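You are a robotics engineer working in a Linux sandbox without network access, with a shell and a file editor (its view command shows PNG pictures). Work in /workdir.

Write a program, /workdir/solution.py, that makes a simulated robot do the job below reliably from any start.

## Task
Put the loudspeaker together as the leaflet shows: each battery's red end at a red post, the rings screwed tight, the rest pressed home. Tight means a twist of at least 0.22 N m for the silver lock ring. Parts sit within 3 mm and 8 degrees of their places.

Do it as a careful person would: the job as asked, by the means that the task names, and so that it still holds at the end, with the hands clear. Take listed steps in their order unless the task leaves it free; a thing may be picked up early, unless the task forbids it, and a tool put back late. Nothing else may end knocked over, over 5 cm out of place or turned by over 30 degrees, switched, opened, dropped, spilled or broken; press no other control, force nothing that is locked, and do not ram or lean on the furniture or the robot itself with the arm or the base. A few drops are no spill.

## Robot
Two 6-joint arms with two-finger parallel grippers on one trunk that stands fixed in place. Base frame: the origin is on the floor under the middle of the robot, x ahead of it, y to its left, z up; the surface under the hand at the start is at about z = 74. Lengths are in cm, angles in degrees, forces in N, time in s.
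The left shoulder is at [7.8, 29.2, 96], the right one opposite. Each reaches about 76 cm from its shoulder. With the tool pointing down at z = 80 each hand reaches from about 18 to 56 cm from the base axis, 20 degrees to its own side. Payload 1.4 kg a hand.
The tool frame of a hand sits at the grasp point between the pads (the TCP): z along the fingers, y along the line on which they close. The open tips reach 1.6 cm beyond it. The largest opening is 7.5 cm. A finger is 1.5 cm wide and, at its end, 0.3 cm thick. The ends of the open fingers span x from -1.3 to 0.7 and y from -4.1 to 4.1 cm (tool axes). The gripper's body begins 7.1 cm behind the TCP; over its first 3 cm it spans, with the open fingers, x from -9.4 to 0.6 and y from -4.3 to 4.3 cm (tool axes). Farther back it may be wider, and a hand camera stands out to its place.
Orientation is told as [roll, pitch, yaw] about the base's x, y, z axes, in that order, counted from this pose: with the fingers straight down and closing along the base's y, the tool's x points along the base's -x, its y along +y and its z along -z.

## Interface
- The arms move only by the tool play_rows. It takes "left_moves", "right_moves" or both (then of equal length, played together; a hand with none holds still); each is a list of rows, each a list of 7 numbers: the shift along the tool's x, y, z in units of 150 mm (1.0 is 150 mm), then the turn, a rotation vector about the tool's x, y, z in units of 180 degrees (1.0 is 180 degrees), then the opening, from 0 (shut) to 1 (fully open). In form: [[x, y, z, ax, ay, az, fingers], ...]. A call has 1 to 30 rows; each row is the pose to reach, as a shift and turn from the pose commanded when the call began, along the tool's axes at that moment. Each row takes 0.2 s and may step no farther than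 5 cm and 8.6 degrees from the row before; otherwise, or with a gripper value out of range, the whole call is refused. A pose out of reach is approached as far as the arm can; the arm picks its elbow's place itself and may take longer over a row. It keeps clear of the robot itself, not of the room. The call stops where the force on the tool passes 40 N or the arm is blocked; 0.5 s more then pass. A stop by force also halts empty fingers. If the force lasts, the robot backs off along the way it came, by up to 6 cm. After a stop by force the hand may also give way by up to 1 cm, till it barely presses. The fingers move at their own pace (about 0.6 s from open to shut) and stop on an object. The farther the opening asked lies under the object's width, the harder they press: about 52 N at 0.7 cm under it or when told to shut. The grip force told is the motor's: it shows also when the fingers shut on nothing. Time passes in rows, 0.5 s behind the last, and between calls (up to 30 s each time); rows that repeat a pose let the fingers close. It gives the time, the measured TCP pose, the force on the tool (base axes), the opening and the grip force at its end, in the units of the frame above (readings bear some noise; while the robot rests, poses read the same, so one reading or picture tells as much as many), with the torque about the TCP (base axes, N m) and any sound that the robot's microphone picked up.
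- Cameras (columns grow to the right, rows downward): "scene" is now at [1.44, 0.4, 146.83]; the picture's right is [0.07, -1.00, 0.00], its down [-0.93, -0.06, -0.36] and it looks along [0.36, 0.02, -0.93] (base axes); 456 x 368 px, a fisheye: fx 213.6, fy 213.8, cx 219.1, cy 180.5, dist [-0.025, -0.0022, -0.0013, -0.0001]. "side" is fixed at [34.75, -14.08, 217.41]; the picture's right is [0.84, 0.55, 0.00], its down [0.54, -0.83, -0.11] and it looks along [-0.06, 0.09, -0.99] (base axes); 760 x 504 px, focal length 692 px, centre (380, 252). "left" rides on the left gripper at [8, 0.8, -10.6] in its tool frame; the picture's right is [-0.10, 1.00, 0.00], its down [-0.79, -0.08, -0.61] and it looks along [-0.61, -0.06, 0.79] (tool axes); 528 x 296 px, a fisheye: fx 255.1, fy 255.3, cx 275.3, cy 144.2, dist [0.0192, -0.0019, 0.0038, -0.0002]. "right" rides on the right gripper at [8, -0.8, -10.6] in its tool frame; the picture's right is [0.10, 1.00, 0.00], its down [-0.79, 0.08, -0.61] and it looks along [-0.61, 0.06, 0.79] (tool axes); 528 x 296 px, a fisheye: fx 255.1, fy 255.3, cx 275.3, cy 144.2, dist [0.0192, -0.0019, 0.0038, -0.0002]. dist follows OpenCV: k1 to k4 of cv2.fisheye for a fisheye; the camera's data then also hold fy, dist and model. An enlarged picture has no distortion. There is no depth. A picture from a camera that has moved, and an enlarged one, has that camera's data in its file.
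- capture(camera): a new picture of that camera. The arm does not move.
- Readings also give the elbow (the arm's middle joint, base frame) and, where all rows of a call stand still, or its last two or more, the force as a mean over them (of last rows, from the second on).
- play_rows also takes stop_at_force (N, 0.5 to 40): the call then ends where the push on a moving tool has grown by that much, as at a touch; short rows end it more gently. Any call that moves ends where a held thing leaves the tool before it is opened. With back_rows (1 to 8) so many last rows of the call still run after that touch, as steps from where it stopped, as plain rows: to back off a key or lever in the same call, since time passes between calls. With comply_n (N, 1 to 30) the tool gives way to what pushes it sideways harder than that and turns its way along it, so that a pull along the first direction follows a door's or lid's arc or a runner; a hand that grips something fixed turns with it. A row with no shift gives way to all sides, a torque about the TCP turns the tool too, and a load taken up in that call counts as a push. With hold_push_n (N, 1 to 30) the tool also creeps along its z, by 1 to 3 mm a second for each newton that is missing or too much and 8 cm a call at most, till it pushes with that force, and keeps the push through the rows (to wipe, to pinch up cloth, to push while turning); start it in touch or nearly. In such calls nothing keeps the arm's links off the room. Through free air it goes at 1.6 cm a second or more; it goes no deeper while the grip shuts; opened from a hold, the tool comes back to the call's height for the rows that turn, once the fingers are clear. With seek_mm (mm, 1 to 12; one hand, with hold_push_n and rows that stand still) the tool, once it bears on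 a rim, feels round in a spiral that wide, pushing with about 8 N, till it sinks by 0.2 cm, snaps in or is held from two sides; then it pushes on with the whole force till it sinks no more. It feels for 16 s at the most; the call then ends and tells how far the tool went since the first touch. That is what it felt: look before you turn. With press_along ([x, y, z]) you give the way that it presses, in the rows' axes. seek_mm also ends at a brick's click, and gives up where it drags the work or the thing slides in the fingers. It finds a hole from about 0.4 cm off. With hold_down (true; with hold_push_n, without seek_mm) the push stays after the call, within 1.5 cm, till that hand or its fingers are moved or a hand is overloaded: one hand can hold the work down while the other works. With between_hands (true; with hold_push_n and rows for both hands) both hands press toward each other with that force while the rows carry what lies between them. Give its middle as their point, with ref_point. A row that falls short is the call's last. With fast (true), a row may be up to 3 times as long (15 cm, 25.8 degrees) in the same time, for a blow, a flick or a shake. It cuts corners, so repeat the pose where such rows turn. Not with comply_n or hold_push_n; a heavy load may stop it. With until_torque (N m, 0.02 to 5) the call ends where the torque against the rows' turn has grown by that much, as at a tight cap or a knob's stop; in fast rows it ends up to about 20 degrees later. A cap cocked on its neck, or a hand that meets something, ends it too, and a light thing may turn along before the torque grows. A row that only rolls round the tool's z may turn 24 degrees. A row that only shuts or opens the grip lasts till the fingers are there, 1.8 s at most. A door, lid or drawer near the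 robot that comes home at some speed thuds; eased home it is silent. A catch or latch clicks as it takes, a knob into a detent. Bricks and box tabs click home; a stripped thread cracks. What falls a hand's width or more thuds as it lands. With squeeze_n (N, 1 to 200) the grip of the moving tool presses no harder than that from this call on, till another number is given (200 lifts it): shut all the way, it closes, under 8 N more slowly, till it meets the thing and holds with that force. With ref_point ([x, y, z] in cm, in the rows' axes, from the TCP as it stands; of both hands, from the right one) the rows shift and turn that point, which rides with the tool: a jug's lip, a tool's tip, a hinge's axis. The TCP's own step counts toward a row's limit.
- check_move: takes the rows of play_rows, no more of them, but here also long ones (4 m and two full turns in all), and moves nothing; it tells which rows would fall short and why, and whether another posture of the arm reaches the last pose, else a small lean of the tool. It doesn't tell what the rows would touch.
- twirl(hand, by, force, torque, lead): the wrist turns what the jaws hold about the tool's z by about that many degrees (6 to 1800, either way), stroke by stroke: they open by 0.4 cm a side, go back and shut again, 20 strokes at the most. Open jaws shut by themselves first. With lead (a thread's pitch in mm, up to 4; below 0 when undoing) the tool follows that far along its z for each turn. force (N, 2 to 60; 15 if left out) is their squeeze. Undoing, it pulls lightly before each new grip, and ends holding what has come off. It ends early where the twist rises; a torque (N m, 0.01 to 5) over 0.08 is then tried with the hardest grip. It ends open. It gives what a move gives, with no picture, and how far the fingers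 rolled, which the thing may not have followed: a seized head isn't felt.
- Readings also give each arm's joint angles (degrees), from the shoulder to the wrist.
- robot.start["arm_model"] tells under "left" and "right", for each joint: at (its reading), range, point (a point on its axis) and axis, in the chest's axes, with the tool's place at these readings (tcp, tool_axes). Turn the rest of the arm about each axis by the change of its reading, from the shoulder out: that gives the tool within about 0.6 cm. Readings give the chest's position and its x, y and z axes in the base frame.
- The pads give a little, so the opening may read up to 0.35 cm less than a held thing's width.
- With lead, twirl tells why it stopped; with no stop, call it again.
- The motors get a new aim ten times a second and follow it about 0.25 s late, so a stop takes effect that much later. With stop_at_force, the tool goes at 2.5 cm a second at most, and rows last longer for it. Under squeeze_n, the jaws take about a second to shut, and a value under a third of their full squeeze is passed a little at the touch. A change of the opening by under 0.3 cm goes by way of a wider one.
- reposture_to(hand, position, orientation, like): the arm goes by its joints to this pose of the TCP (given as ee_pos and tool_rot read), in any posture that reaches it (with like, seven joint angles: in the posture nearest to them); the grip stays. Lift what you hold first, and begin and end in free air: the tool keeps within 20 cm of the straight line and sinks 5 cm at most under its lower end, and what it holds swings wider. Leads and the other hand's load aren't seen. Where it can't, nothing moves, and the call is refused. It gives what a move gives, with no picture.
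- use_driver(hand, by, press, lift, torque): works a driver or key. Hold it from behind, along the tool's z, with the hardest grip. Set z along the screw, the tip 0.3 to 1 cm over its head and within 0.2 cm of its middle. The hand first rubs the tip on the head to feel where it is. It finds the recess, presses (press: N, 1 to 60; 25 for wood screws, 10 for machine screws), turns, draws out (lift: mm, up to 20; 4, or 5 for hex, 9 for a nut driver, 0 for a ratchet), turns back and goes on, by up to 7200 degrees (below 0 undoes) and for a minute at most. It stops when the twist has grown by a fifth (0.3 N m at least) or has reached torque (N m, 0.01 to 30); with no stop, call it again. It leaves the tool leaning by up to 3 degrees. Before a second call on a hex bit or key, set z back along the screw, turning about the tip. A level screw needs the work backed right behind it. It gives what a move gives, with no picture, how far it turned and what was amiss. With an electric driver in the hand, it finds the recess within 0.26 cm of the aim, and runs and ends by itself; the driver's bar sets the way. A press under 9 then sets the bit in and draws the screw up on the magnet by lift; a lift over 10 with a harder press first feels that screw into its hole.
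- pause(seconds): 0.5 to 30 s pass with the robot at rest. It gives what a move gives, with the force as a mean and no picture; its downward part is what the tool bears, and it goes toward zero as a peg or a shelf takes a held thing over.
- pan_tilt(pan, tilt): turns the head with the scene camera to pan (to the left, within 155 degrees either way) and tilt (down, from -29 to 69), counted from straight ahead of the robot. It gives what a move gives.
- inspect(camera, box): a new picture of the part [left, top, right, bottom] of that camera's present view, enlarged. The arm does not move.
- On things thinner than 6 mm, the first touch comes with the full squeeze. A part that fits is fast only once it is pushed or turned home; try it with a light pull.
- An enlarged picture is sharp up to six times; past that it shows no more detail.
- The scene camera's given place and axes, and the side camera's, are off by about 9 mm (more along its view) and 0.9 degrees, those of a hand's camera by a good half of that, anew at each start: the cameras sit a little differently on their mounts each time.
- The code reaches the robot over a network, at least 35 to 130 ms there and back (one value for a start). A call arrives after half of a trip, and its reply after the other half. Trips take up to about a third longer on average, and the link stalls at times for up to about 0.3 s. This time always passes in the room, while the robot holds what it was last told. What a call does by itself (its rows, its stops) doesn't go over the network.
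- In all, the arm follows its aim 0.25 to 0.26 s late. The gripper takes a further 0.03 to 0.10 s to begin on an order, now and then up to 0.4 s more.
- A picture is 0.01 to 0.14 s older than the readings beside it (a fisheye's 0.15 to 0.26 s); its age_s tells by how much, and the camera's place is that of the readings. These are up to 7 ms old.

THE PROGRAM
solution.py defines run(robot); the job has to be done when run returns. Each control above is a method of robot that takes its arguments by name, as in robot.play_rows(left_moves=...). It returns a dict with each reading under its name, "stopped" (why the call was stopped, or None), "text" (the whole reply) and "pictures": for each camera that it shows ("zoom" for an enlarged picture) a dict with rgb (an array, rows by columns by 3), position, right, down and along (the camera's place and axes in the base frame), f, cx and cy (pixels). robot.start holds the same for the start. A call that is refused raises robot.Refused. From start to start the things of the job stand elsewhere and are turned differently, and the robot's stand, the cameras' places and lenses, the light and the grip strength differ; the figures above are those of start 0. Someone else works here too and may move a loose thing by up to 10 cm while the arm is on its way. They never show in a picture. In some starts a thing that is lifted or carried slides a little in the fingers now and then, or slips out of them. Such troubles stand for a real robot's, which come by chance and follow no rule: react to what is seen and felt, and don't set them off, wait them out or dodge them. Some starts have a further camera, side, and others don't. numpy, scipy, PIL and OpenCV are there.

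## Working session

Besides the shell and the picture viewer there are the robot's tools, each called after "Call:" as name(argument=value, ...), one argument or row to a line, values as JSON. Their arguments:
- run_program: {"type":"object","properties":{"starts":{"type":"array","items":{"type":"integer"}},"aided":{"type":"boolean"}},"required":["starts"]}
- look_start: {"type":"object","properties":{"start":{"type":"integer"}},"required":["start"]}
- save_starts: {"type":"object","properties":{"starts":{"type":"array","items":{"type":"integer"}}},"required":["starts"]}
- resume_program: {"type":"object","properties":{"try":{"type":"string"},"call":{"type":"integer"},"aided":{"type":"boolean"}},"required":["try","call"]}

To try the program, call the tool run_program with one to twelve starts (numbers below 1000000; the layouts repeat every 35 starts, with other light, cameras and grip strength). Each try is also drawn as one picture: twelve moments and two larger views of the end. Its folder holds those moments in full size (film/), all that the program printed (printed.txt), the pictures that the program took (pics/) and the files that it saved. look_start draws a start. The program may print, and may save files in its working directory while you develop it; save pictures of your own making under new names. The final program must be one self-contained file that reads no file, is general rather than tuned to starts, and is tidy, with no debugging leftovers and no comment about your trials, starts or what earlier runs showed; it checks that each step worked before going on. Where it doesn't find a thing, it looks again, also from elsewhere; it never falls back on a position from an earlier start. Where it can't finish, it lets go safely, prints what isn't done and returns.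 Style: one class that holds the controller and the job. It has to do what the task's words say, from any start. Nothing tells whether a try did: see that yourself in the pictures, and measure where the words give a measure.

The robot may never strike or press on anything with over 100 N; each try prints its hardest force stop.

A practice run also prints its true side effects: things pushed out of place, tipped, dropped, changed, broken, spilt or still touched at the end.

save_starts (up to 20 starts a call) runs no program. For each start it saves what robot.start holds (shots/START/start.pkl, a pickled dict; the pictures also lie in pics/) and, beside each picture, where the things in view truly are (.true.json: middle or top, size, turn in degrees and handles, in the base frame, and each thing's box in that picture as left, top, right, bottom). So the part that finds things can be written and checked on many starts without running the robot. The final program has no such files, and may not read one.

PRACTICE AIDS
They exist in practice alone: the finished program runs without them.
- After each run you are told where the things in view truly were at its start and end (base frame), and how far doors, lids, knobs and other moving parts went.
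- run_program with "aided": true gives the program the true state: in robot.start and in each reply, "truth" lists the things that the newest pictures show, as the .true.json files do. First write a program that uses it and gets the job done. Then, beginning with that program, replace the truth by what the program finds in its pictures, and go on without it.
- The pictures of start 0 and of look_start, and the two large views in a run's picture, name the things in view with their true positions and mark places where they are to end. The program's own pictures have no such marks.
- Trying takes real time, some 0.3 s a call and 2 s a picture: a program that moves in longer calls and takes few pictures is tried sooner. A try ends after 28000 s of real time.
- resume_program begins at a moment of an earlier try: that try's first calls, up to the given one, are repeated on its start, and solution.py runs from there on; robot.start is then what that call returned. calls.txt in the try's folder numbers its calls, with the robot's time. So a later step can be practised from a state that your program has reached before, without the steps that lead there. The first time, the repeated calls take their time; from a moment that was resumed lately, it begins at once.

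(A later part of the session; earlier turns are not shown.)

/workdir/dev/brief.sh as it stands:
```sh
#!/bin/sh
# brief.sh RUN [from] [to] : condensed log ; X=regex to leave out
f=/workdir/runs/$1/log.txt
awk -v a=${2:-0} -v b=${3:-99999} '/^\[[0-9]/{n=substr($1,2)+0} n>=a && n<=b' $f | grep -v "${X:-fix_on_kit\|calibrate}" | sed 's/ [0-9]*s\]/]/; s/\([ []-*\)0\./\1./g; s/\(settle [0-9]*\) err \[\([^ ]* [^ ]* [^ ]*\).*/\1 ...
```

```bash
cd /workdir && grep -H "measure_seated.* grille.*False" runs/017_*/log.txt | sed 's/runs.017_//; s/.log.txt//; s/measure_seated #[0-9]* //; s/yaw.*//; s/snapped False//' | cut -c1-120; W=150 dev/brief.sh 017_start16 1150 1300 | grep "choose\|pick\|fix_on_thing\|put_down" | sed 's/change \[[^]]*\]//' | head -9
```

```text
start1:[741 1588s] sup 0.66 m 0.66/10 grille [0.07 0.06 0.73]  T [0. 0. 0.07] tilt 0 
start1:[758 1615s] sup 0.70 m 0.69/10 grille [0.05 -0.03 0.76]  T [0. 0. 0.07] tilt 0 
start1:[986 2067s] sup 0.68 m 0.68/10 grille [0.04 0.06 0.29]  T [0.1 0.1 0.17] tilt 0 
start11:[887 1696s] sup 0.70 m 0.68/10 grille [0.15 0.12 0.57]  T [0.1 -0.1 0.17] tilt 0 
start11:[1105 2054s] sup 0.69 m 0.69/10 grille [0.03 0.11 0.89]  T [0.1 -0. 0.17] tilt 0 
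start13:[655 1248s] sup 0.68 m 0.65/10 grille [0.15 0.33 3.64]  T [0.1 -0.2 0.27] tilt 3 
start14:[544 1155s] sup 0.61 m 0.60/10 grille [0.04 0.11 0.59]  T [-0. 0. 0.17] tilt 0 
start8:[915 1657s] sup 0.71 m 0.70/4 grille [0.07 0.11 0.74]  T [0.1 -0.1 0.17] tilt 0 
start8:[997 1794s] sup 0.69 m 0.69/10 grille [0.02 0.08 0.55]  T [0.1 -0. 0.17] tilt 0 
[1155] choose right cost 30.9 w 5.8 STOPOVER from [-14.9 -32.7 -.2] tilt 91 pick lean 43 roll -1 yaw -91 place lean -35 roll 0 yaw -90 cpu 46
[1158] fix_on_thing #299 sup .89 m .88/24 bumper  tilt 89 T [.14 .17 .01] tilt 90 yaw -90.0
[1160] fix_on_thing #300 sup .82 m .81/2 bumper  tilt 89 T [.15 .16 .02] tilt 90 yaw -90.0
[1166] pick right cost 30.2 w 5.8 STOPOVER from [-14.9 -32.8 -.3] tilt 89 pick lean -29 roll -0 yaw -90 place lean 47 roll -0 yaw 90
[1180] fix_on_thing #302 sup .98 m .97/3 bumper  tilt 0 T [.02 -.21 -.03] tilt 0 yaw -90.0
[1180] put_down done at [-11. 4.2 .] tilt 13 lean 47 roll -0 yaw 90
[1180] choose left cost 6.7 w 5.8 final from [-10.8 4.4 1.6] tilt 0 pick lean 30 roll -0 yaw -90 place lean 30 roll 0 yaw -90 cpu 1
[1184] fix_on_thing #303 sup .90 m .88/9 bumper  tilt 0 T [.01 -.19 -.01] tilt 0 yaw -90.0
[1186] fix_on_thing #304 sup .91 m .91/1 bumper  tilt 0 T [. -.19 -.01] tilt 0 yaw -90.0
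```

```bash
cd /workdir; ls; ls src dev; wc -l src/*; cat mk.sh; cat dev/cfg.py
```

```text
__pycache__
dev
dumptruth.py
kin0.py
mk.sh
pics
runs
shots
solution.py
src
start0
tile.py
v.png
v2.png
dev:
after.py
armfit.py
ba2.py
ba3.py
base.py
bias.py
bias2.py
body.py
brief.sh
cfg.py
crops.py
debug.py
e1.py
e2.py
fingerba.py
inhand.py
jl.py
kitba.py
kitset.py
lagfit.py
lagfit2.py
models.py
names.py
off.py
old
partba.py
phase.py
plot.py
s1.py
s1.sh
showlog.py
sub.py
sum.sh
t.py
t2.py
t3.py
t4.py
t5.py
t6.py
t7.py
t8.py
tol.py
vis.py

src:
10_geometry.py
20_vision.py
25_gripper.py
28_arm.py
30_parts.py
35_planning.py
40_survey.py
50_controller.py
55_survey.py
60_handling.py
70_job.py
   266 src/10_geometry.py
   210 src/20_vision.py
    83 src/25_gripper.py
   141 src/28_arm.py
   134 src/30_parts.py
   211 src/35_planning.py
   224 src/40_survey.py
   402 src/50_controller.py
   147 src/55_survey.py
   411 src/60_handling.py
   156 src/70_job.py
  2385 total
#!/bin/sh
# mk.sh [dev files...] : builds solution.py from src plus dev files
cd /workdir && cat src/*.py "$@" > solution.py && python3 -m py_compile solution.py
def main(job):
    job.prepare()
    for arm in job.arms:
        job.engage(arm); side = SIDES[arm.name]
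        job.travel(arm, shift(36, 12 * side, 105) @ turn(X, -55 * side) @ tool_attitude(0, 0))
        v = job.head_view((true_tool(arm) @ arm.mount)[:3, 3], 5)
        from itertools import product
        im = (255 * (v.image[..., ::-1].clip(0, 255) / 255) ** .5).astype(np.uint8).copy()
        for p in project(v, apply(true_tool(arm), CAMERA_BOX)): cv2.circle(im, tuple(map(int, p)), 2, (0, 0, 255), -1)
        cv2.imwrite(f'cam{arm.name}.png', im)
        spots = np.array([shift(x, y * side, MAT + 4.5) @ tool_attitude(0, 60) for x in range(48, 64, 2) for y in range(14, 28, 2)])
        cam = apply(spots[0], CAMERA_BOX.mean(0)) - spots[0][:3, 3]
        ok = [s for s in spots if abs(job.maps[-1][cells_of(s[:3, 3] + cam)] - MAT - 2.4) < .1 and job.maps[-2][cells_of(s[:3, 3])] < MAT + 2 and np.isfinite(posture_cost(arm, np.array([s @ turn(Y, 1) , s]))).any()]
        if not ok: say('no spot'); continue
        job.travel(arm, ok[0]); p = job.case.pose[:3, 3]
        job.fix_on_kit(arm, job.hand_view(arm, p, 13), p)
        for k in range(13):
            job.lower(arm, .35); T = true_tool(arm)
            say('LOW', arm.name, f'tcp {T[2, 3] - MAT:.2f} tip {apply(T, FINGERTIP)[2] - MAT:.2f} nominal {apply(T, CAMERA_BOX.mean(0))[2] - MAT:.2f} mount {(T @ arm.mount)[2, 3] - MAT:.2f} {attitude(T)}', fread(arm))
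        job.withdraw(arm, 4)
CFG.update(limit=900, main=main)
```

```bash
cd /workdir; cat src/00* src/10_geometry.py src/20_vision.py src/25_gripper.py
```

```text
"""Assembles the portable loudspeaker with two arms, guided by the head and hand cameras.

Lengths are in cm and angles in degrees.  A pose is a 4 x 4 matrix.
"""
from functools import lru_cache
from types import SimpleNamespace as Record

import cv2
import numpy as np
from scipy import ndimage
from scipy.optimize import least_squares
from scipy.spatial.transform import Rotation

X, Y, Z = np.eye(3)


# ---------------------------------------------------------------- poses

def turn(axis, degrees):
    """The pose that turns about an axis through the origin."""
    return twist(np.r_[0, 0, 0, unit(axis) * np.radians(degrees)])


def twist(six):
    """The pose of a shift and a rotation vector (radians)."""
    pose = np.eye(4)
    pose[:3, :3] = cv2.Rodrigues(np.array(six[3:], float))[0]
    pose[:3, 3] = six[:3]
    return pose


def untwist(pose):
    return np.r_[pose[:3, 3], Rotation.from_matrix(pose[:3, :3]).as_rotvec()]


def shift(*vector):
    pose = np.eye(4)
    pose[:3, 3] = np.ravel(vector)
    return pose


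def inverse(pose):
    back = np.eye(4)
    back[:3, :3] = pose[:3, :3].T
    back[:3, 3] = -pose[:3, 3] @ pose[:3, :3]
    return back


def apply(pose, points):
    return np.asarray(points, float) @ pose[:3, :3].T + pose[:3, 3]


def placed(pose, point):
    """The same orientation at another point."""
    return shift(np.asarray(point) - pose[:3, 3]) @ pose


def unit(vectors):
    vectors = np.asarray(vectors, float)
    return vectors / (np.linalg.norm(vectors, axis=-1, keepdims=True) + 1e-12)


def length(vector):
    return float(np.linalg.norm(vector))


def angle(a, b):
    return float(np.degrees(np.arccos(np.clip(unit(a) @ unit(b), -1, 1))))


def swing(a, b):
    """The least rotation that takes direction a to direction b."""
    axis = np.cross(a, b)
    if length(axis) < 1e-9:
        axis = np.cross(a, X if abs(unit(a)[0]) < 0.9 else Y)
    return turn(axis, angle(a, b))


def heading(vector):
    return float(np.degrees(np.arctan2(vector[1], vector[0])))


def wrap(degrees):
    return (degrees + 180) % 360 - 180


def apart(a, b):
    """Distance and angle between two poses."""
    six = untwist(inverse(a) @ b)
    return length(six[:3]), np.degrees(length(six[3:]))


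def between(a, b, share):
    return a @ twist(untwist(inverse(a) @ b) * share)


def thinned(points, gap):
    """One of the points from each cell of a grid."""
    _, first = np.unique(np.floor(points / gap) @ [1, 1e4, 1e8], return_index=True)
    return points[first]


def motion_about(point, six):
    """The pose that turns about a point and shifts it."""
    return shift(point + six[:3]) @ twist(np.r_[0, 0, 0, six[3:]]) @ shift(-point)


def motion_between(pivot, before, after):
    """Shift of a body's pivot and its turn, in outer axes."""
    return np.r_[apply(after, pivot) - apply(before, pivot), untwist(after @ inverse(before))[3:]]


def covariance(shifts, turns):
    return np.diag(np.r_[np.broadcast_to(shifts, 3), np.radians(np.broadcast_to(turns, 3))] ** 2)


# ---------------------------------------------------------------- solid models

VOXEL = 0.05
AIR, DARK, LIGHT, TEAL, BLUE, PURPLE, RED, ORANGE, YELLOW, METAL, GROUND = range(11)
PALETTE = np.array([(np.nan,) * 3, (55, 55, 55), (190, 190, 185), (25, 110, 110), (110, 130, 195), (100, 55, 150),
                    (185, 40, 35), (190, 100, 35), (215, 180, 50), (np.nan,) * 3, (175, 167, 149)], np.float32)


def lathe(colour, profile, at=(0, 0), core=(0, 0)):
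    """A solid whose (radius, z) profile runs round a point or a core rectangle. AIR cuts away."""
    return Record(colour=colour, profile=np.array(profile, float), at=np.array(at, float),
                  core=np.array(core, float), paint=False)


def paint(solid):
    """A solid that only colours what is there."""
    return Record(**{**vars(solid), 'paint': True})


def rod(colour, radius, low, high, at=(0, 0), bevel=0.0, core=(0, 0)):
    top = [(radius, high - bevel), (radius - bevel, high)] if bevel else [(radius, high)]
    return lathe(colour, [(radius, low)] + top, at, core)


def block(colour, size, low, high, at=(0, 0), corner=0.02, bevel=0.0):
    return rod(colour, corner, low, high, at, bevel, np.array(size) / 2 - corner)


def outline(solid):
    """Mesh edges of one solid: ends, the normals of the two faces, and whether it is a crease."""
    steps = 12 if solid.profile[:, 0].max() > 0.7 else 5 if solid.profile[:, 0].max() > 0.1 else 1
    corners = [(1, 1), (-1, 1), (-1, -1), (1, -1)]
    count = steps + 1 if solid.core.any() else steps
    bearing = np.concatenate([(k + np.arange(count) / steps) * np.pi / 2 for k in range(4)])
    hub = solid.at + np.repeat(corners, count, axis=0) * solid.core
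    radius, z = solid.profile.T
    grid = np.empty((len(bearing), len(z), 3))
    grid[..., :2] = hub[:, None] + np.c_[np.cos(bearing), np.sin(bearing)][:, None] * radius[:, None]
    grid[..., 2] = z
    slope = np.vstack([(1, 0), unit(np.diff(solid.profile, axis=0)), (-1, 0)])
    middle = (bearing + np.r_[bearing[1:], 2 * np.pi]) / 2
    face = np.empty((len(bearing), len(slope), 3))
    face[..., :2] = np.c_[np.cos(middle), np.sin(middle)][:, None] * slope[:, 1:]
    face[..., 2] = -slope[:, 0]
    if solid.colour == AIR:
        face = -face
    rings = grid, np.roll(grid, -1, 0), face[:, :-1], face[:, 1:]
    ribs = grid[:, :-1], grid[:, 1:], face[:, 1:-1], np.roll(face, 1, 0)[:, 1:-1]
    start, end, one, other = (np.vstack([a.reshape(-1, 3), b.reshape(-1, 3)]) for a, b in zip(rings, ribs))
    return start, end, one, other, np.sum(one * other, 1) < 0.85


def build_shape(solids, spacing=0.12, frame=np.eye(4)):
    """Voxels, edge samples and surface points of solids that are given in `frame`."""
    start, end, one, other, crease = map(np.concatenate, zip(*(outline(s) for s in solids if not s.paint)))
    low = start.min(0) - 0.3
    voxels = np.zeros(np.ceil((start.max(0) + 0.3 - low) / VOXEL).astype(int), np.uint8)
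    x, y, z = (low[k] + (np.arange(voxels.shape[k]) + 0.5) * VOXEL for k in range(3))
    for solid in solids:
        dx = np.abs(x - solid.at[0])[:, None] - solid.core[0]
        dy = np.abs(y - solid.at[1])[None, :] - solid.core[1]
        distance = np.hypot(dx.clip(0), dy.clip(0)) + np.maximum(dx, dy).clip(None, 0)
        radius = np.interp(z, solid.profile[:, 1], solid.profile[:, 0], -99, -99)
        for k in np.flatnonzero(radius > -99):
            voxels[(distance <= radius[k]) & ((voxels[..., k] > 0) | (not solid.paint)), k] = solid.colour
    shape = Record(voxels=voxels, into=shift(-low) @ inverse(frame))

    span = np.linalg.norm(end - start, axis=1)
    counts = np.ceil(span / spacing).astype(int)
    edge = np.repeat(np.arange(len(span)), counts)
    share = np.concatenate([(np.arange(n) + 0.5) / n for n in counts if n])[:, None]
    points = apply(frame, start[edge] * (1 - share) + end[edge] * share)
    around = unit(np.argwhere(np.ones((4, 4, 4))) - 1.5)
    free = colours_at(shape, points[:, None] + 0.1 * around) == AIR
    keep = (free.mean(1) > 0.1) & (free.mean(1) < 0.95)
    rotation = frame[:3, :3].T
    shape.edge, shape.share = edge[keep], share[keep]
    shape.points = points[keep]
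    shape.clear = shape.points + 0.07 * unit(free[keep] @ around)
    shape.tangents = unit(end - start)[shape.edge] @ rotation
    shape.faces = one[shape.edge] @ rotation, other[shape.edge] @ rotation
    shape.crease = crease[shape.edge]
    shape.weights = (span / counts.clip(1))[shape.edge]

    skin = (np.argwhere((voxels > 0) & ~ndimage.binary_erosion(voxels > 0)) + 0.5) * VOXEL
    shape.skin, shape.specks = (apply(inverse(shape.into), thinned(skin, gap)) for gap in (0.1, 0.35))
    shape.low, shape.high = shape.points.min(0), shape.points.max(0)
    shape.middle, shape.radius = (shape.low + shape.high) / 2, length(shape.high - shape.low) / 2
    return shape


def colours_at(shape, points):
    cell = (apply(shape.into, points) / VOXEL).astype(np.int32)
    size = shape.voxels.shape
    return shape.voxels[tuple(cell[..., k].clip(0, size[k] - 1) for k in range(3))]


def cast(shape, origins, directions):
    """The colour that each ray (in the shape's frame) meets first; AIR where it meets nothing."""
    ends = (np.array([shape.low - 0.1, shape.high + 0.1])[:, None] - origins) / (directions + 1e-9)
    near, far = ends.min(0).max(1).clip(0), ends.max(0).min(1)
    found = np.zeros(len(directions), np.uint8)
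    rays = np.flatnonzero(far > near)
    origins = np.broadcast_to(origins, directions.shape)
    while len(rays):
        depth = near[rays, None] + np.arange(16) * 0.08
        met = colours_at(shape, origins[rays, None] + depth[..., None] * directions[rays, None])
        found[rays] = met[np.arange(len(rays)), (met > 0).argmax(1)]
        near[rays] += 16 * 0.08
        rays = rays[(found[rays] == AIR) & (near[rays] < far[rays])]
    return found


def contrast_scale(rgb):
    """Colours on a scale on which edges between dark faces count as much as those between light ones."""
    logs = np.log(rgb + 40)
    grey = logs.mean(-1, keepdims=True)
    return grey + 1.6 * (logs - grey)


def colours_behind(bodies, points, eye, backdrop):
    """The colour seen at each point, taking the bodies in their order."""
    found = np.full(len(points), AIR, np.uint8)
    for shape, pose in bodies:
        rays = np.flatnonzero(found == AIR)
        local = apply(inverse(pose), points[rays])
        directions = unit(local - apply(inverse(pose), eye))
        found[rays] = cast(shape, local - 0.3 * directions, directions)
    return np.where(found == AIR, backdrop, found)


def visible_edges(bodies, eye, screens=(), backdrop=GROUND):
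    """Edge samples of (shape, pose) bodies seen from `eye`, with the change of colour across each."""
    seen = []
    for shape, pose in bodies:
        sight = apply(inverse(pose), eye) - shape.points
        one, other = (np.sum(sight * face, 1) > 0 for face in shape.faces)
        index = np.flatnonzero((one != other) | (shape.crease & one))
        all_bodies = [(shape, pose)] + [body for body in [*bodies[::-1], *screens] if body[1] is not pose]
        for screen, place in all_bodies:
            local = apply(inverse(place) @ pose, shape.clear[index])
            index = index[cast(screen, local, unit(apply(inverse(place), eye) - local)) == AIR]
        points, tangents = apply(pose, shape.points[index]), shape.tangents[index] @ pose[:3, :3].T
        across = 0.08 * unit(np.cross(tangents, points - eye))
        after, before = (contrast_scale(PALETTE[colours_behind(all_bodies, points + side * across, eye, backdrop)])
                         for side in (1, -1))
        change = np.nan_to_num(after - before)
        change = unit(change) * (np.linalg.norm(change, axis=1, keepdims=True) > 0.5)
        seen.append((points, tangents, shape.weights[index], change.astype(np.float32)))
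    return tuple(map(np.concatenate, zip(*seen)))


# ---------------------------------------------------------------- fitting models to pictures

JOG = np.array([0.25, 0.25, 0.25, 0.03, 0.03, 0.03])


def edge_source(bodies, screens=(), backdrop=GROUND):
    """A function that gives the visible edges for an eye, worked out anew only when the eye has moved."""
    known = []

    def edges_at(eye):
        if not known or length(eye - known[0]) > 0.02 * length(eye - apply(bodies[0][1], bodies[0][0].middle)):
            known[:] = eye, visible_edges(bodies, eye, screens, backdrop)
        return known[1]
    return edges_at


def make_view(rgb, f, centre, pose):
    """A pinhole picture; `pose` has the picture's right, down and along as its axes."""
    return Record(image=rgb.astype(np.float32), f=f, centre=np.array(centre, float), pose=pose,
                  usable=np.ones(rgb.shape[:2], np.float32), blurred={})


def view_of(picture):
    pose = shift(picture['position'])
    pose[:3, :3] = Rotation.from_matrix(np.c_[picture['right'], picture['down'], picture['along']]).as_matrix()
    return make_view(picture['rgb'], picture['f'], (picture['cx'] - 0.5, picture['cy'] - 0.5), pose)


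def seen_from(view, pose):
    """The same picture with another camera pose and a mask of its own."""
    return Record(**{**vars(view), 'pose': pose, 'usable': view.usable.copy()})


def zoom_box(lens, direction, half_angle, least):
    """The part of a fisheye's picture that lies round a direction given in the camera's axes."""
    size = np.array(lens['rgb'].shape[1::-1])
    middle = [lens['cx'], lens['cy']] + lens['f'] * np.radians(angle(direction, Z)) * unit(direction[:2])
    half = np.minimum(max(lens['f'] * half_angle, least / 2), size / 2)
    middle = middle.clip(half, size - half)
    return [int(edge) for edge in (*(middle - half), *(middle + half))]


def project(view, points):
    local = apply(inverse(view.pose), points)
    return view.f * local[..., :2] / local[..., 2:].clip(0.5) + view.centre


def sight_lines(view, pixels):
    flat = (np.asarray(pixels, float) - view.centre) / view.f
    return unit(np.concatenate([flat, np.ones_like(flat[..., :1])], -1) @ view.pose[:3, :3].T)


def sample(image, pixels, outside=None):
    """Bilinear samples at a 2-d array of pixels."""
    border = cv2.BORDER_REPLICATE if outside is None else cv2.BORDER_CONSTANT
    return cv2.remap(image, pixels.astype(np.float32), None, cv2.INTER_LINEAR, borderMode=border,
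                     borderValue=outside or 0)


def contrast_image(view, blur):
    """The picture blurred and on the contrast scale, worked out once for each blur."""
    blur = round(blur * 4) / 4
    if blur not in view.blurred:
        view.blurred[blur] = contrast_scale(cv2.GaussianBlur(view.image, (0, 0), blur))
    return view.blurred[blur]


def project_edges(view, edges):
    """The usable edge samples with their pixels and normals in the picture."""
    points, tangents, weights, _ = edges
    pixels = project(view, points)
    along = project(view, points + 0.01 * tangents) - pixels
    keep = sample(view.usable, pixels[None], 0)[0] > 0.99 if len(points) else np.zeros(0, bool)
    return keep, pixels[keep], unit(along[keep])[:, ::-1] * [1, -1], weights[keep]


def nearest_edges(image, pixels, normals, changes, reach):
    """Offset (px) and contrast of the likeliest picture edge along each normal."""
    steps = np.arange(-np.ceil(2 * reach) - 2, np.ceil(2 * reach) + 2.1, 0.5)
    lines = pixels[:, None] + steps[:, None] * normals[:, None]
    aside = normals[:, None, ::-1] * [1.5, -1.5]
    colours = sum(sample(image, lines + k * aside) for k in (-1, 0, 1)) / 3
    change = colours[:, 2:] - colours[:, :-2]
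    slope = np.sqrt(np.einsum('nkc,nkc->nk', change, change)) + 1e-6
    likeness = np.einsum('nkc,nc->nk', change, changes) / slope + ~changes.any(1, keepdims=True)
    slope *= (0.5 + 2.5 * likeness).clip(0.01, 1)
    before, here, after, steps = slope[:, :-2], slope[:, 1:-1], slope[:, 2:], steps[2:-2]
    merit = ((here >= before) & (here > after)) * here / (here + 0.08) * np.exp(-0.5 * (steps / reach) ** 2)
    best = np.arange(len(pixels)), merit.argmax(1)
    before, here, after = before[best], here[best], after[best]
    offset = steps[best[1]] + 0.25 * ((after - before) / (2 * here - before - after + 1e-6)).clip(-1, 1)
    return offset, here * (merit[best] > 0)


def fit_pose(view, edges_at, pose, spread, reach=0.15, pivot=(0, 0, 0), prior=None):
    """Moves a model till its edges lie on the picture's.

    `edges_at(eye)` gives the edge samples in the model's frame, `spread` the covariance of `prior`
    (shifts and turns about `pivot`, in the view's outer axes) and `reach` how far `pose` may be off.
    The result tells the pose, the share of the edges that were found and the information matrix.
    """
    prior = pose if prior is None else prior
    stiffness = np.linalg.inv(spread)
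    scale = view.f / length(apply(pose, pivot) - view.pose[:3, 3])
    result = Record(pose=pose, support=0.0, merit=0.0, share=0.0, length=0.0, information=0 * stiffness)
    reaches = np.geomspace(max(reach * scale, 2.0), 1.0, 4)
    for reach in np.r_[reaches, 1.0]:
        image = contrast_image(view, max(0.7, reach / 4))
        points, tangents, weights, changes = edges_at(apply(inverse(pose), view.pose[:3, 3]))
        for _ in range(3):
            edges = apply(pose, points), tangents @ pose[:3, :3].T, weights, changes
            keep, pixels, normals, lengths = project_edges(view, edges)
            if keep.sum() < 12:
                return result
            offset, contrast = nearest_edges(image, pixels, normals, changes[keep], reach)
            spots, centre = edges[0][keep], apply(pose, pivot)
            local = apply(inverse(view.pose), spots)
            pull = np.c_[normals, -np.sum(normals * local[:, :2], 1) / local[:, 2]] * view.f / local[:, 2:]
            pull = pull @ view.pose[:3, :3].T
            jacobian = np.c_[pull, np.cross(spots - centre, pull)]
            strength = contrast ** 2 / (contrast ** 2 + 0.04 ** 2)
            drift = motion_between(pivot, prior, pose)
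            step = np.zeros(6)
            for _ in range(4):
                agree = 1 / (1 + ((offset - jacobian @ step) / (0.7 * reach)) ** 2)
                weighted = jacobian.T * (lengths * strength * agree ** 2 * 3 / reach ** 2)
                step = np.linalg.solve(weighted @ jacobian + stiffness, weighted @ offset - stiffness @ drift)
            pose = motion_about(centre, step) @ pose
    support = float(strength / (1 + (offset / 1.5) ** 4) @ lengths / lengths.sum())
    return Record(pose=pose, support=support, merit=support - 0.05 * np.log(1 + drift @ stiffness @ drift / 6),
                  share=float(lengths.sum() / weights.sum()), length=float(lengths.sum()), information=weighted @ jacobian)


def best_fit(view, edges_at, starts, spread, reach, pivot, prior, enough=0.8):
    """The best fit from several starts; while it is not good enough, it is jogged and tried again."""
    fit = max((fit_pose(view, edges_at, start, spread, reach, pivot, prior) for start in starts), key=lambda fit: fit.merit)
    for jog in np.random.default_rng(0).normal(size=(6, 6)):
        if 0.35 < fit.support < enough:
            start = motion_about(apply(fit.pose, pivot), jog * np.minimum(np.sqrt(np.diag(spread)), JOG)) @ fit.pose
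            fit = max(fit, fit_pose(view, edges_at, start, spread, reach, pivot, prior), key=lambda fit: fit.merit)
    return fit


def look_at(view, point, radius, step):
    """The view turned to face `point` and resampled to `step` cm a pixel there."""
    line = point - view.pose[:3, 3]
    pose = placed(swing(view.pose[:3, 2], line) @ view.pose, view.pose[:3, 3])
    half = int(radius / step)
    patch = make_view(np.zeros((2 * half + 1,) * 2 + (3,)), length(line) / step, (half, half), pose)
    grid = np.stack(np.meshgrid(*[np.arange(2 * half + 1)] * 2), -1)
    pixels = project(view, pose[:3, 3] + 10 * sight_lines(patch, grid))
    patch.image = sample(cv2.GaussianBlur(view.image, (0, 0), max(0.3, 0.4 * view.f / patch.f)), pixels)
    patch.usable = sample(view.usable, pixels, 0)
    return patch


def edge_maps(patch):
    """How strongly each pixel looks like an edge: for eight lines of the normal, then for 16 ways to the light."""
    image = contrast_image(patch, 0.7)
    dx, dy = (cv2.Sobel(image, cv2.CV_32F, k, 1 - k) / 8 for k in (1, 0))
    maps = np.empty((3, 8) + image.shape[:2], np.float32)
    for k, bearing in enumerate(np.arange(8, dtype=np.float32) * np.pi / 8):
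        across = dx * np.cos(bearing) + dy * np.sin(bearing)
        along = np.linalg.norm(dy * np.cos(bearing) - dx * np.sin(bearing), axis=2)
        rise = across.sum(2) / np.sqrt(np.float32(3))
        for kind, (slope, half) in enumerate([(np.linalg.norm(across, axis=2), 0.05), (rise, 0.12), (-rise, 0.12)]):
            slope = (slope - 0.7 * along).clip(0)
            slope = cv2.GaussianBlur(slope / (slope + half), (0, 0), 0.6)
            maps[kind, k] = np.where(patch.usable > 0.99, slope - 0.6 * cv2.blur(slope, (9, 9)), 0.05) * (1 + (kind > 0))
    return maps.reshape(24, *image.shape[:2])


def slide(maps, layers, pixels, weights, margin):
    """The weighted sum of maps[layer] under a set of pixels, for every shift up to `margin`."""
    size = 2 * margin + 1
    x, y = (np.rint(pixels).astype(int) - margin).clip(0, maps.shape[1] - size).T
    windows = np.lib.stride_tricks.sliding_window_view(maps, (size, size), (1, 2))
    return np.tensordot(weights.astype(np.float32), windows[layers, y, x], 1)


def slide_edges(patch, maps, edges, margin):
    """Mean edge response of a model for every shift of its picture."""
    points, tangents, weights, changes = edges
    skip = len(points) // 500 + 1
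    pixels = project(patch, points[::skip])
    along = project(patch, points[::skip] + 0.01 * tangents[::skip]) - pixels
    bearing, rise = np.rint(np.arctan2(-along[:, 0], along[:, 1]) * 8 / np.pi).astype(int), changes[::skip].sum(1)
    layers = np.where(np.abs(rise) > 1.2, 8 + (bearing + 8 * (rise < 0)) % 16, bearing % 8)
    return slide(maps, layers, pixels, weights[::skip] / weights[::skip].sum(), margin)


def moved_edges(edges_at, pose, eye):
    points, tangents, weights, changes = edges_at(apply(inverse(pose), eye))
    return apply(pose, points), tangents @ pose[:3, :3].T, weights, changes


def search_pose(view, edges_at, poses, pivot, radius, doubt, step):
    """The best of some poses, each also swung about the camera by up to `doubt` cm at the pivot."""
    eye = view.pose[:3, 3]
    patch = look_at(view, apply(poses[0], pivot), radius + doubt, step)
    maps, margin = edge_maps(patch), int(doubt / step)
    found = []
    for pose in poses:
        scores = slide_edges(patch, maps, moved_edges(edges_at, pose, eye), margin)
        row, column = np.unravel_index(scores.argmax(), scores.shape)
        line = sight_lines(patch, patch.centre + [column - margin, row - margin])
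        found.append((scores.max(), shift(eye) @ swing(patch.pose[:3, 2], line) @ shift(-eye) @ pose))
    return [pose for _, pose in sorted(found, key=lambda item: -item[0])]


# ---------------------------------------------------------------- the gripper's shape

FINGER_OUTLINE = np.array([(0.65, 2.03, -4.21), (0.64, 0.755, -1.14), (0.62, 0.283, 1.55), (0.62, 0.13, 1.62),
                           (0.54, 0.01, 1.616), (-0.47, 0.006, 1.593), (-1.745, 0.007, 0.18), (-4.4, 0.185, -2.75)])
FINGER_SECTIONS = [(1.62, -0.47, 0.63, 0.3), (-1.14, -2.95, 0.65, 0.76), (-5.6, -7.0, 0.7, 2.65)]


def finger_edges(opening):
    """Edge samples of the fingers' outline as the hand's camera sees it."""
    points, tangents = [], []
    for side in (1, -1):
        corners = (FINGER_OUTLINE + [0, opening / 2, 0]) * [1, side, 1]
        for a, b in zip(corners, corners[1:]):
            count = int(length(b - a) / 0.12) + 2
            points.append(a + (np.arange(count)[:, None] + 0.5) / count * (b - a))
            tangents.append(np.tile(unit(b - a), (count, 1)))
    points = np.vstack(points)
    return points, np.vstack(tangents), np.full(len(points), 0.12), np.zeros((len(points), 3), np.float32)


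def box_corners(xs, ys, zs):
    return np.array([(x, y, z) for x in xs for y in ys for z in zs], float)


def gripper_pieces(opening):
    """Convex pieces, as corners in the tool frame: two tips, two finger roots and the slide."""
    pieces = []
    for sections in zip(FINGER_SECTIONS, FINGER_SECTIONS[1:]):
        for side in (1, -1):
            pieces.append(np.vstack([box_corners((back, front), side * (opening / 2 + np.array([0, thick])), [z])
                                     for z, back, front, thick in sections]))
    half = max(4.6, opening / 2 + 2.8)
    return pieces + [box_corners((-9.4, 0.9), (-half, half), (-5.5, -9.5))]


def mask_convex(view, pieces, margin):
    """Marks what convex pieces cover, and `margin` pixels round them, as unusable."""
    for corners in pieces:
        hull = cv2.convexHull(project(view, corners).clip(-9000, 9000).astype(np.int32))
        cv2.fillConvexPoly(view.usable, hull, 0)
        cv2.polylines(view.usable, [hull], True, 0, 2 * margin + 1)


CAMERA_BOX = box_corners((6.6, 9.4), (-2.1, 2.1), (-9.2, -12.2))
HAND_CORNERS = np.vstack([CAMERA_BOX, gripper_pieces(7.5)[-1], box_corners((-8, -0.5), (-3.5, 3.5), [-21]),
                          box_corners([0], (-4, 4), [1.6])])


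def filled(corners, gap):
    """Points on the sides of a box with eight corners, about `gap` apart."""
    grid = corners.reshape(2, 2, 2, 3)
    counts = [int(np.linalg.norm(np.diff(grid, axis=k), axis=-1).max() / gap) + 2 for k in range(3)]
    blends = [np.c_[np.linspace(1, 0, n), np.linspace(0, 1, n)] for n in counts]
    points = np.einsum('ai,bj,ck,ijkd->abcd', *blends, grid)
    side = np.ones(counts, bool)
    side[1:-1, 1:-1, 1:-1] = False
    return points[side]


@lru_cache(None)
def gripper_points(narrow, wide):
    """Points on the fingertips and on the rest of the hand while the jaws move between two openings."""
    tips, rest = [], [filled(gripper_pieces(wide)[-1], 2.0), filled(CAMERA_BOX, 1.5),
                      filled(box_corners((-8, -0.5), (-3.5, 3.5), (-10, -21)), 3.6),
                      np.linspace((1, 0, -11), (6.5, 0, -11), 5)]
    for side in (1, -1):
        for z in np.arange(1.62, -5.6, -0.3):
            back, front, thick = (np.interp(-z, *np.array(FINGER_SECTIONS).T[[0, k]] * [[-1], [1]]) for k in (1, 2, 3))
            xs = np.linspace(back, front, 4 if z > 1.5 else 3)
            if z > -1.2:
                tips += [(x, side * (wide / 2 + thick), z) for x in xs]
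                tips += [(x, side * narrow / 2, z) for x in (xs if z > 1.5 else (back, front))]
            elif round(z / 0.3) % 2:
                rest.append([(x, side * y, z) for x in xs for y in (narrow / 2, wide / 2 + thick)])
    return np.array(tips), np.vstack(rest)


def depth_in_finger(points):
    """How far points lie inside the outline of a finger's face."""
    x, z = points[..., 0], points[..., 2]
    return np.minimum(np.minimum(0.63 - x, 1.6 - z), 0.744 * (x + 0.47) + 0.668 * (1.6 - z))cat: 'src/00*': No such file or directory
```

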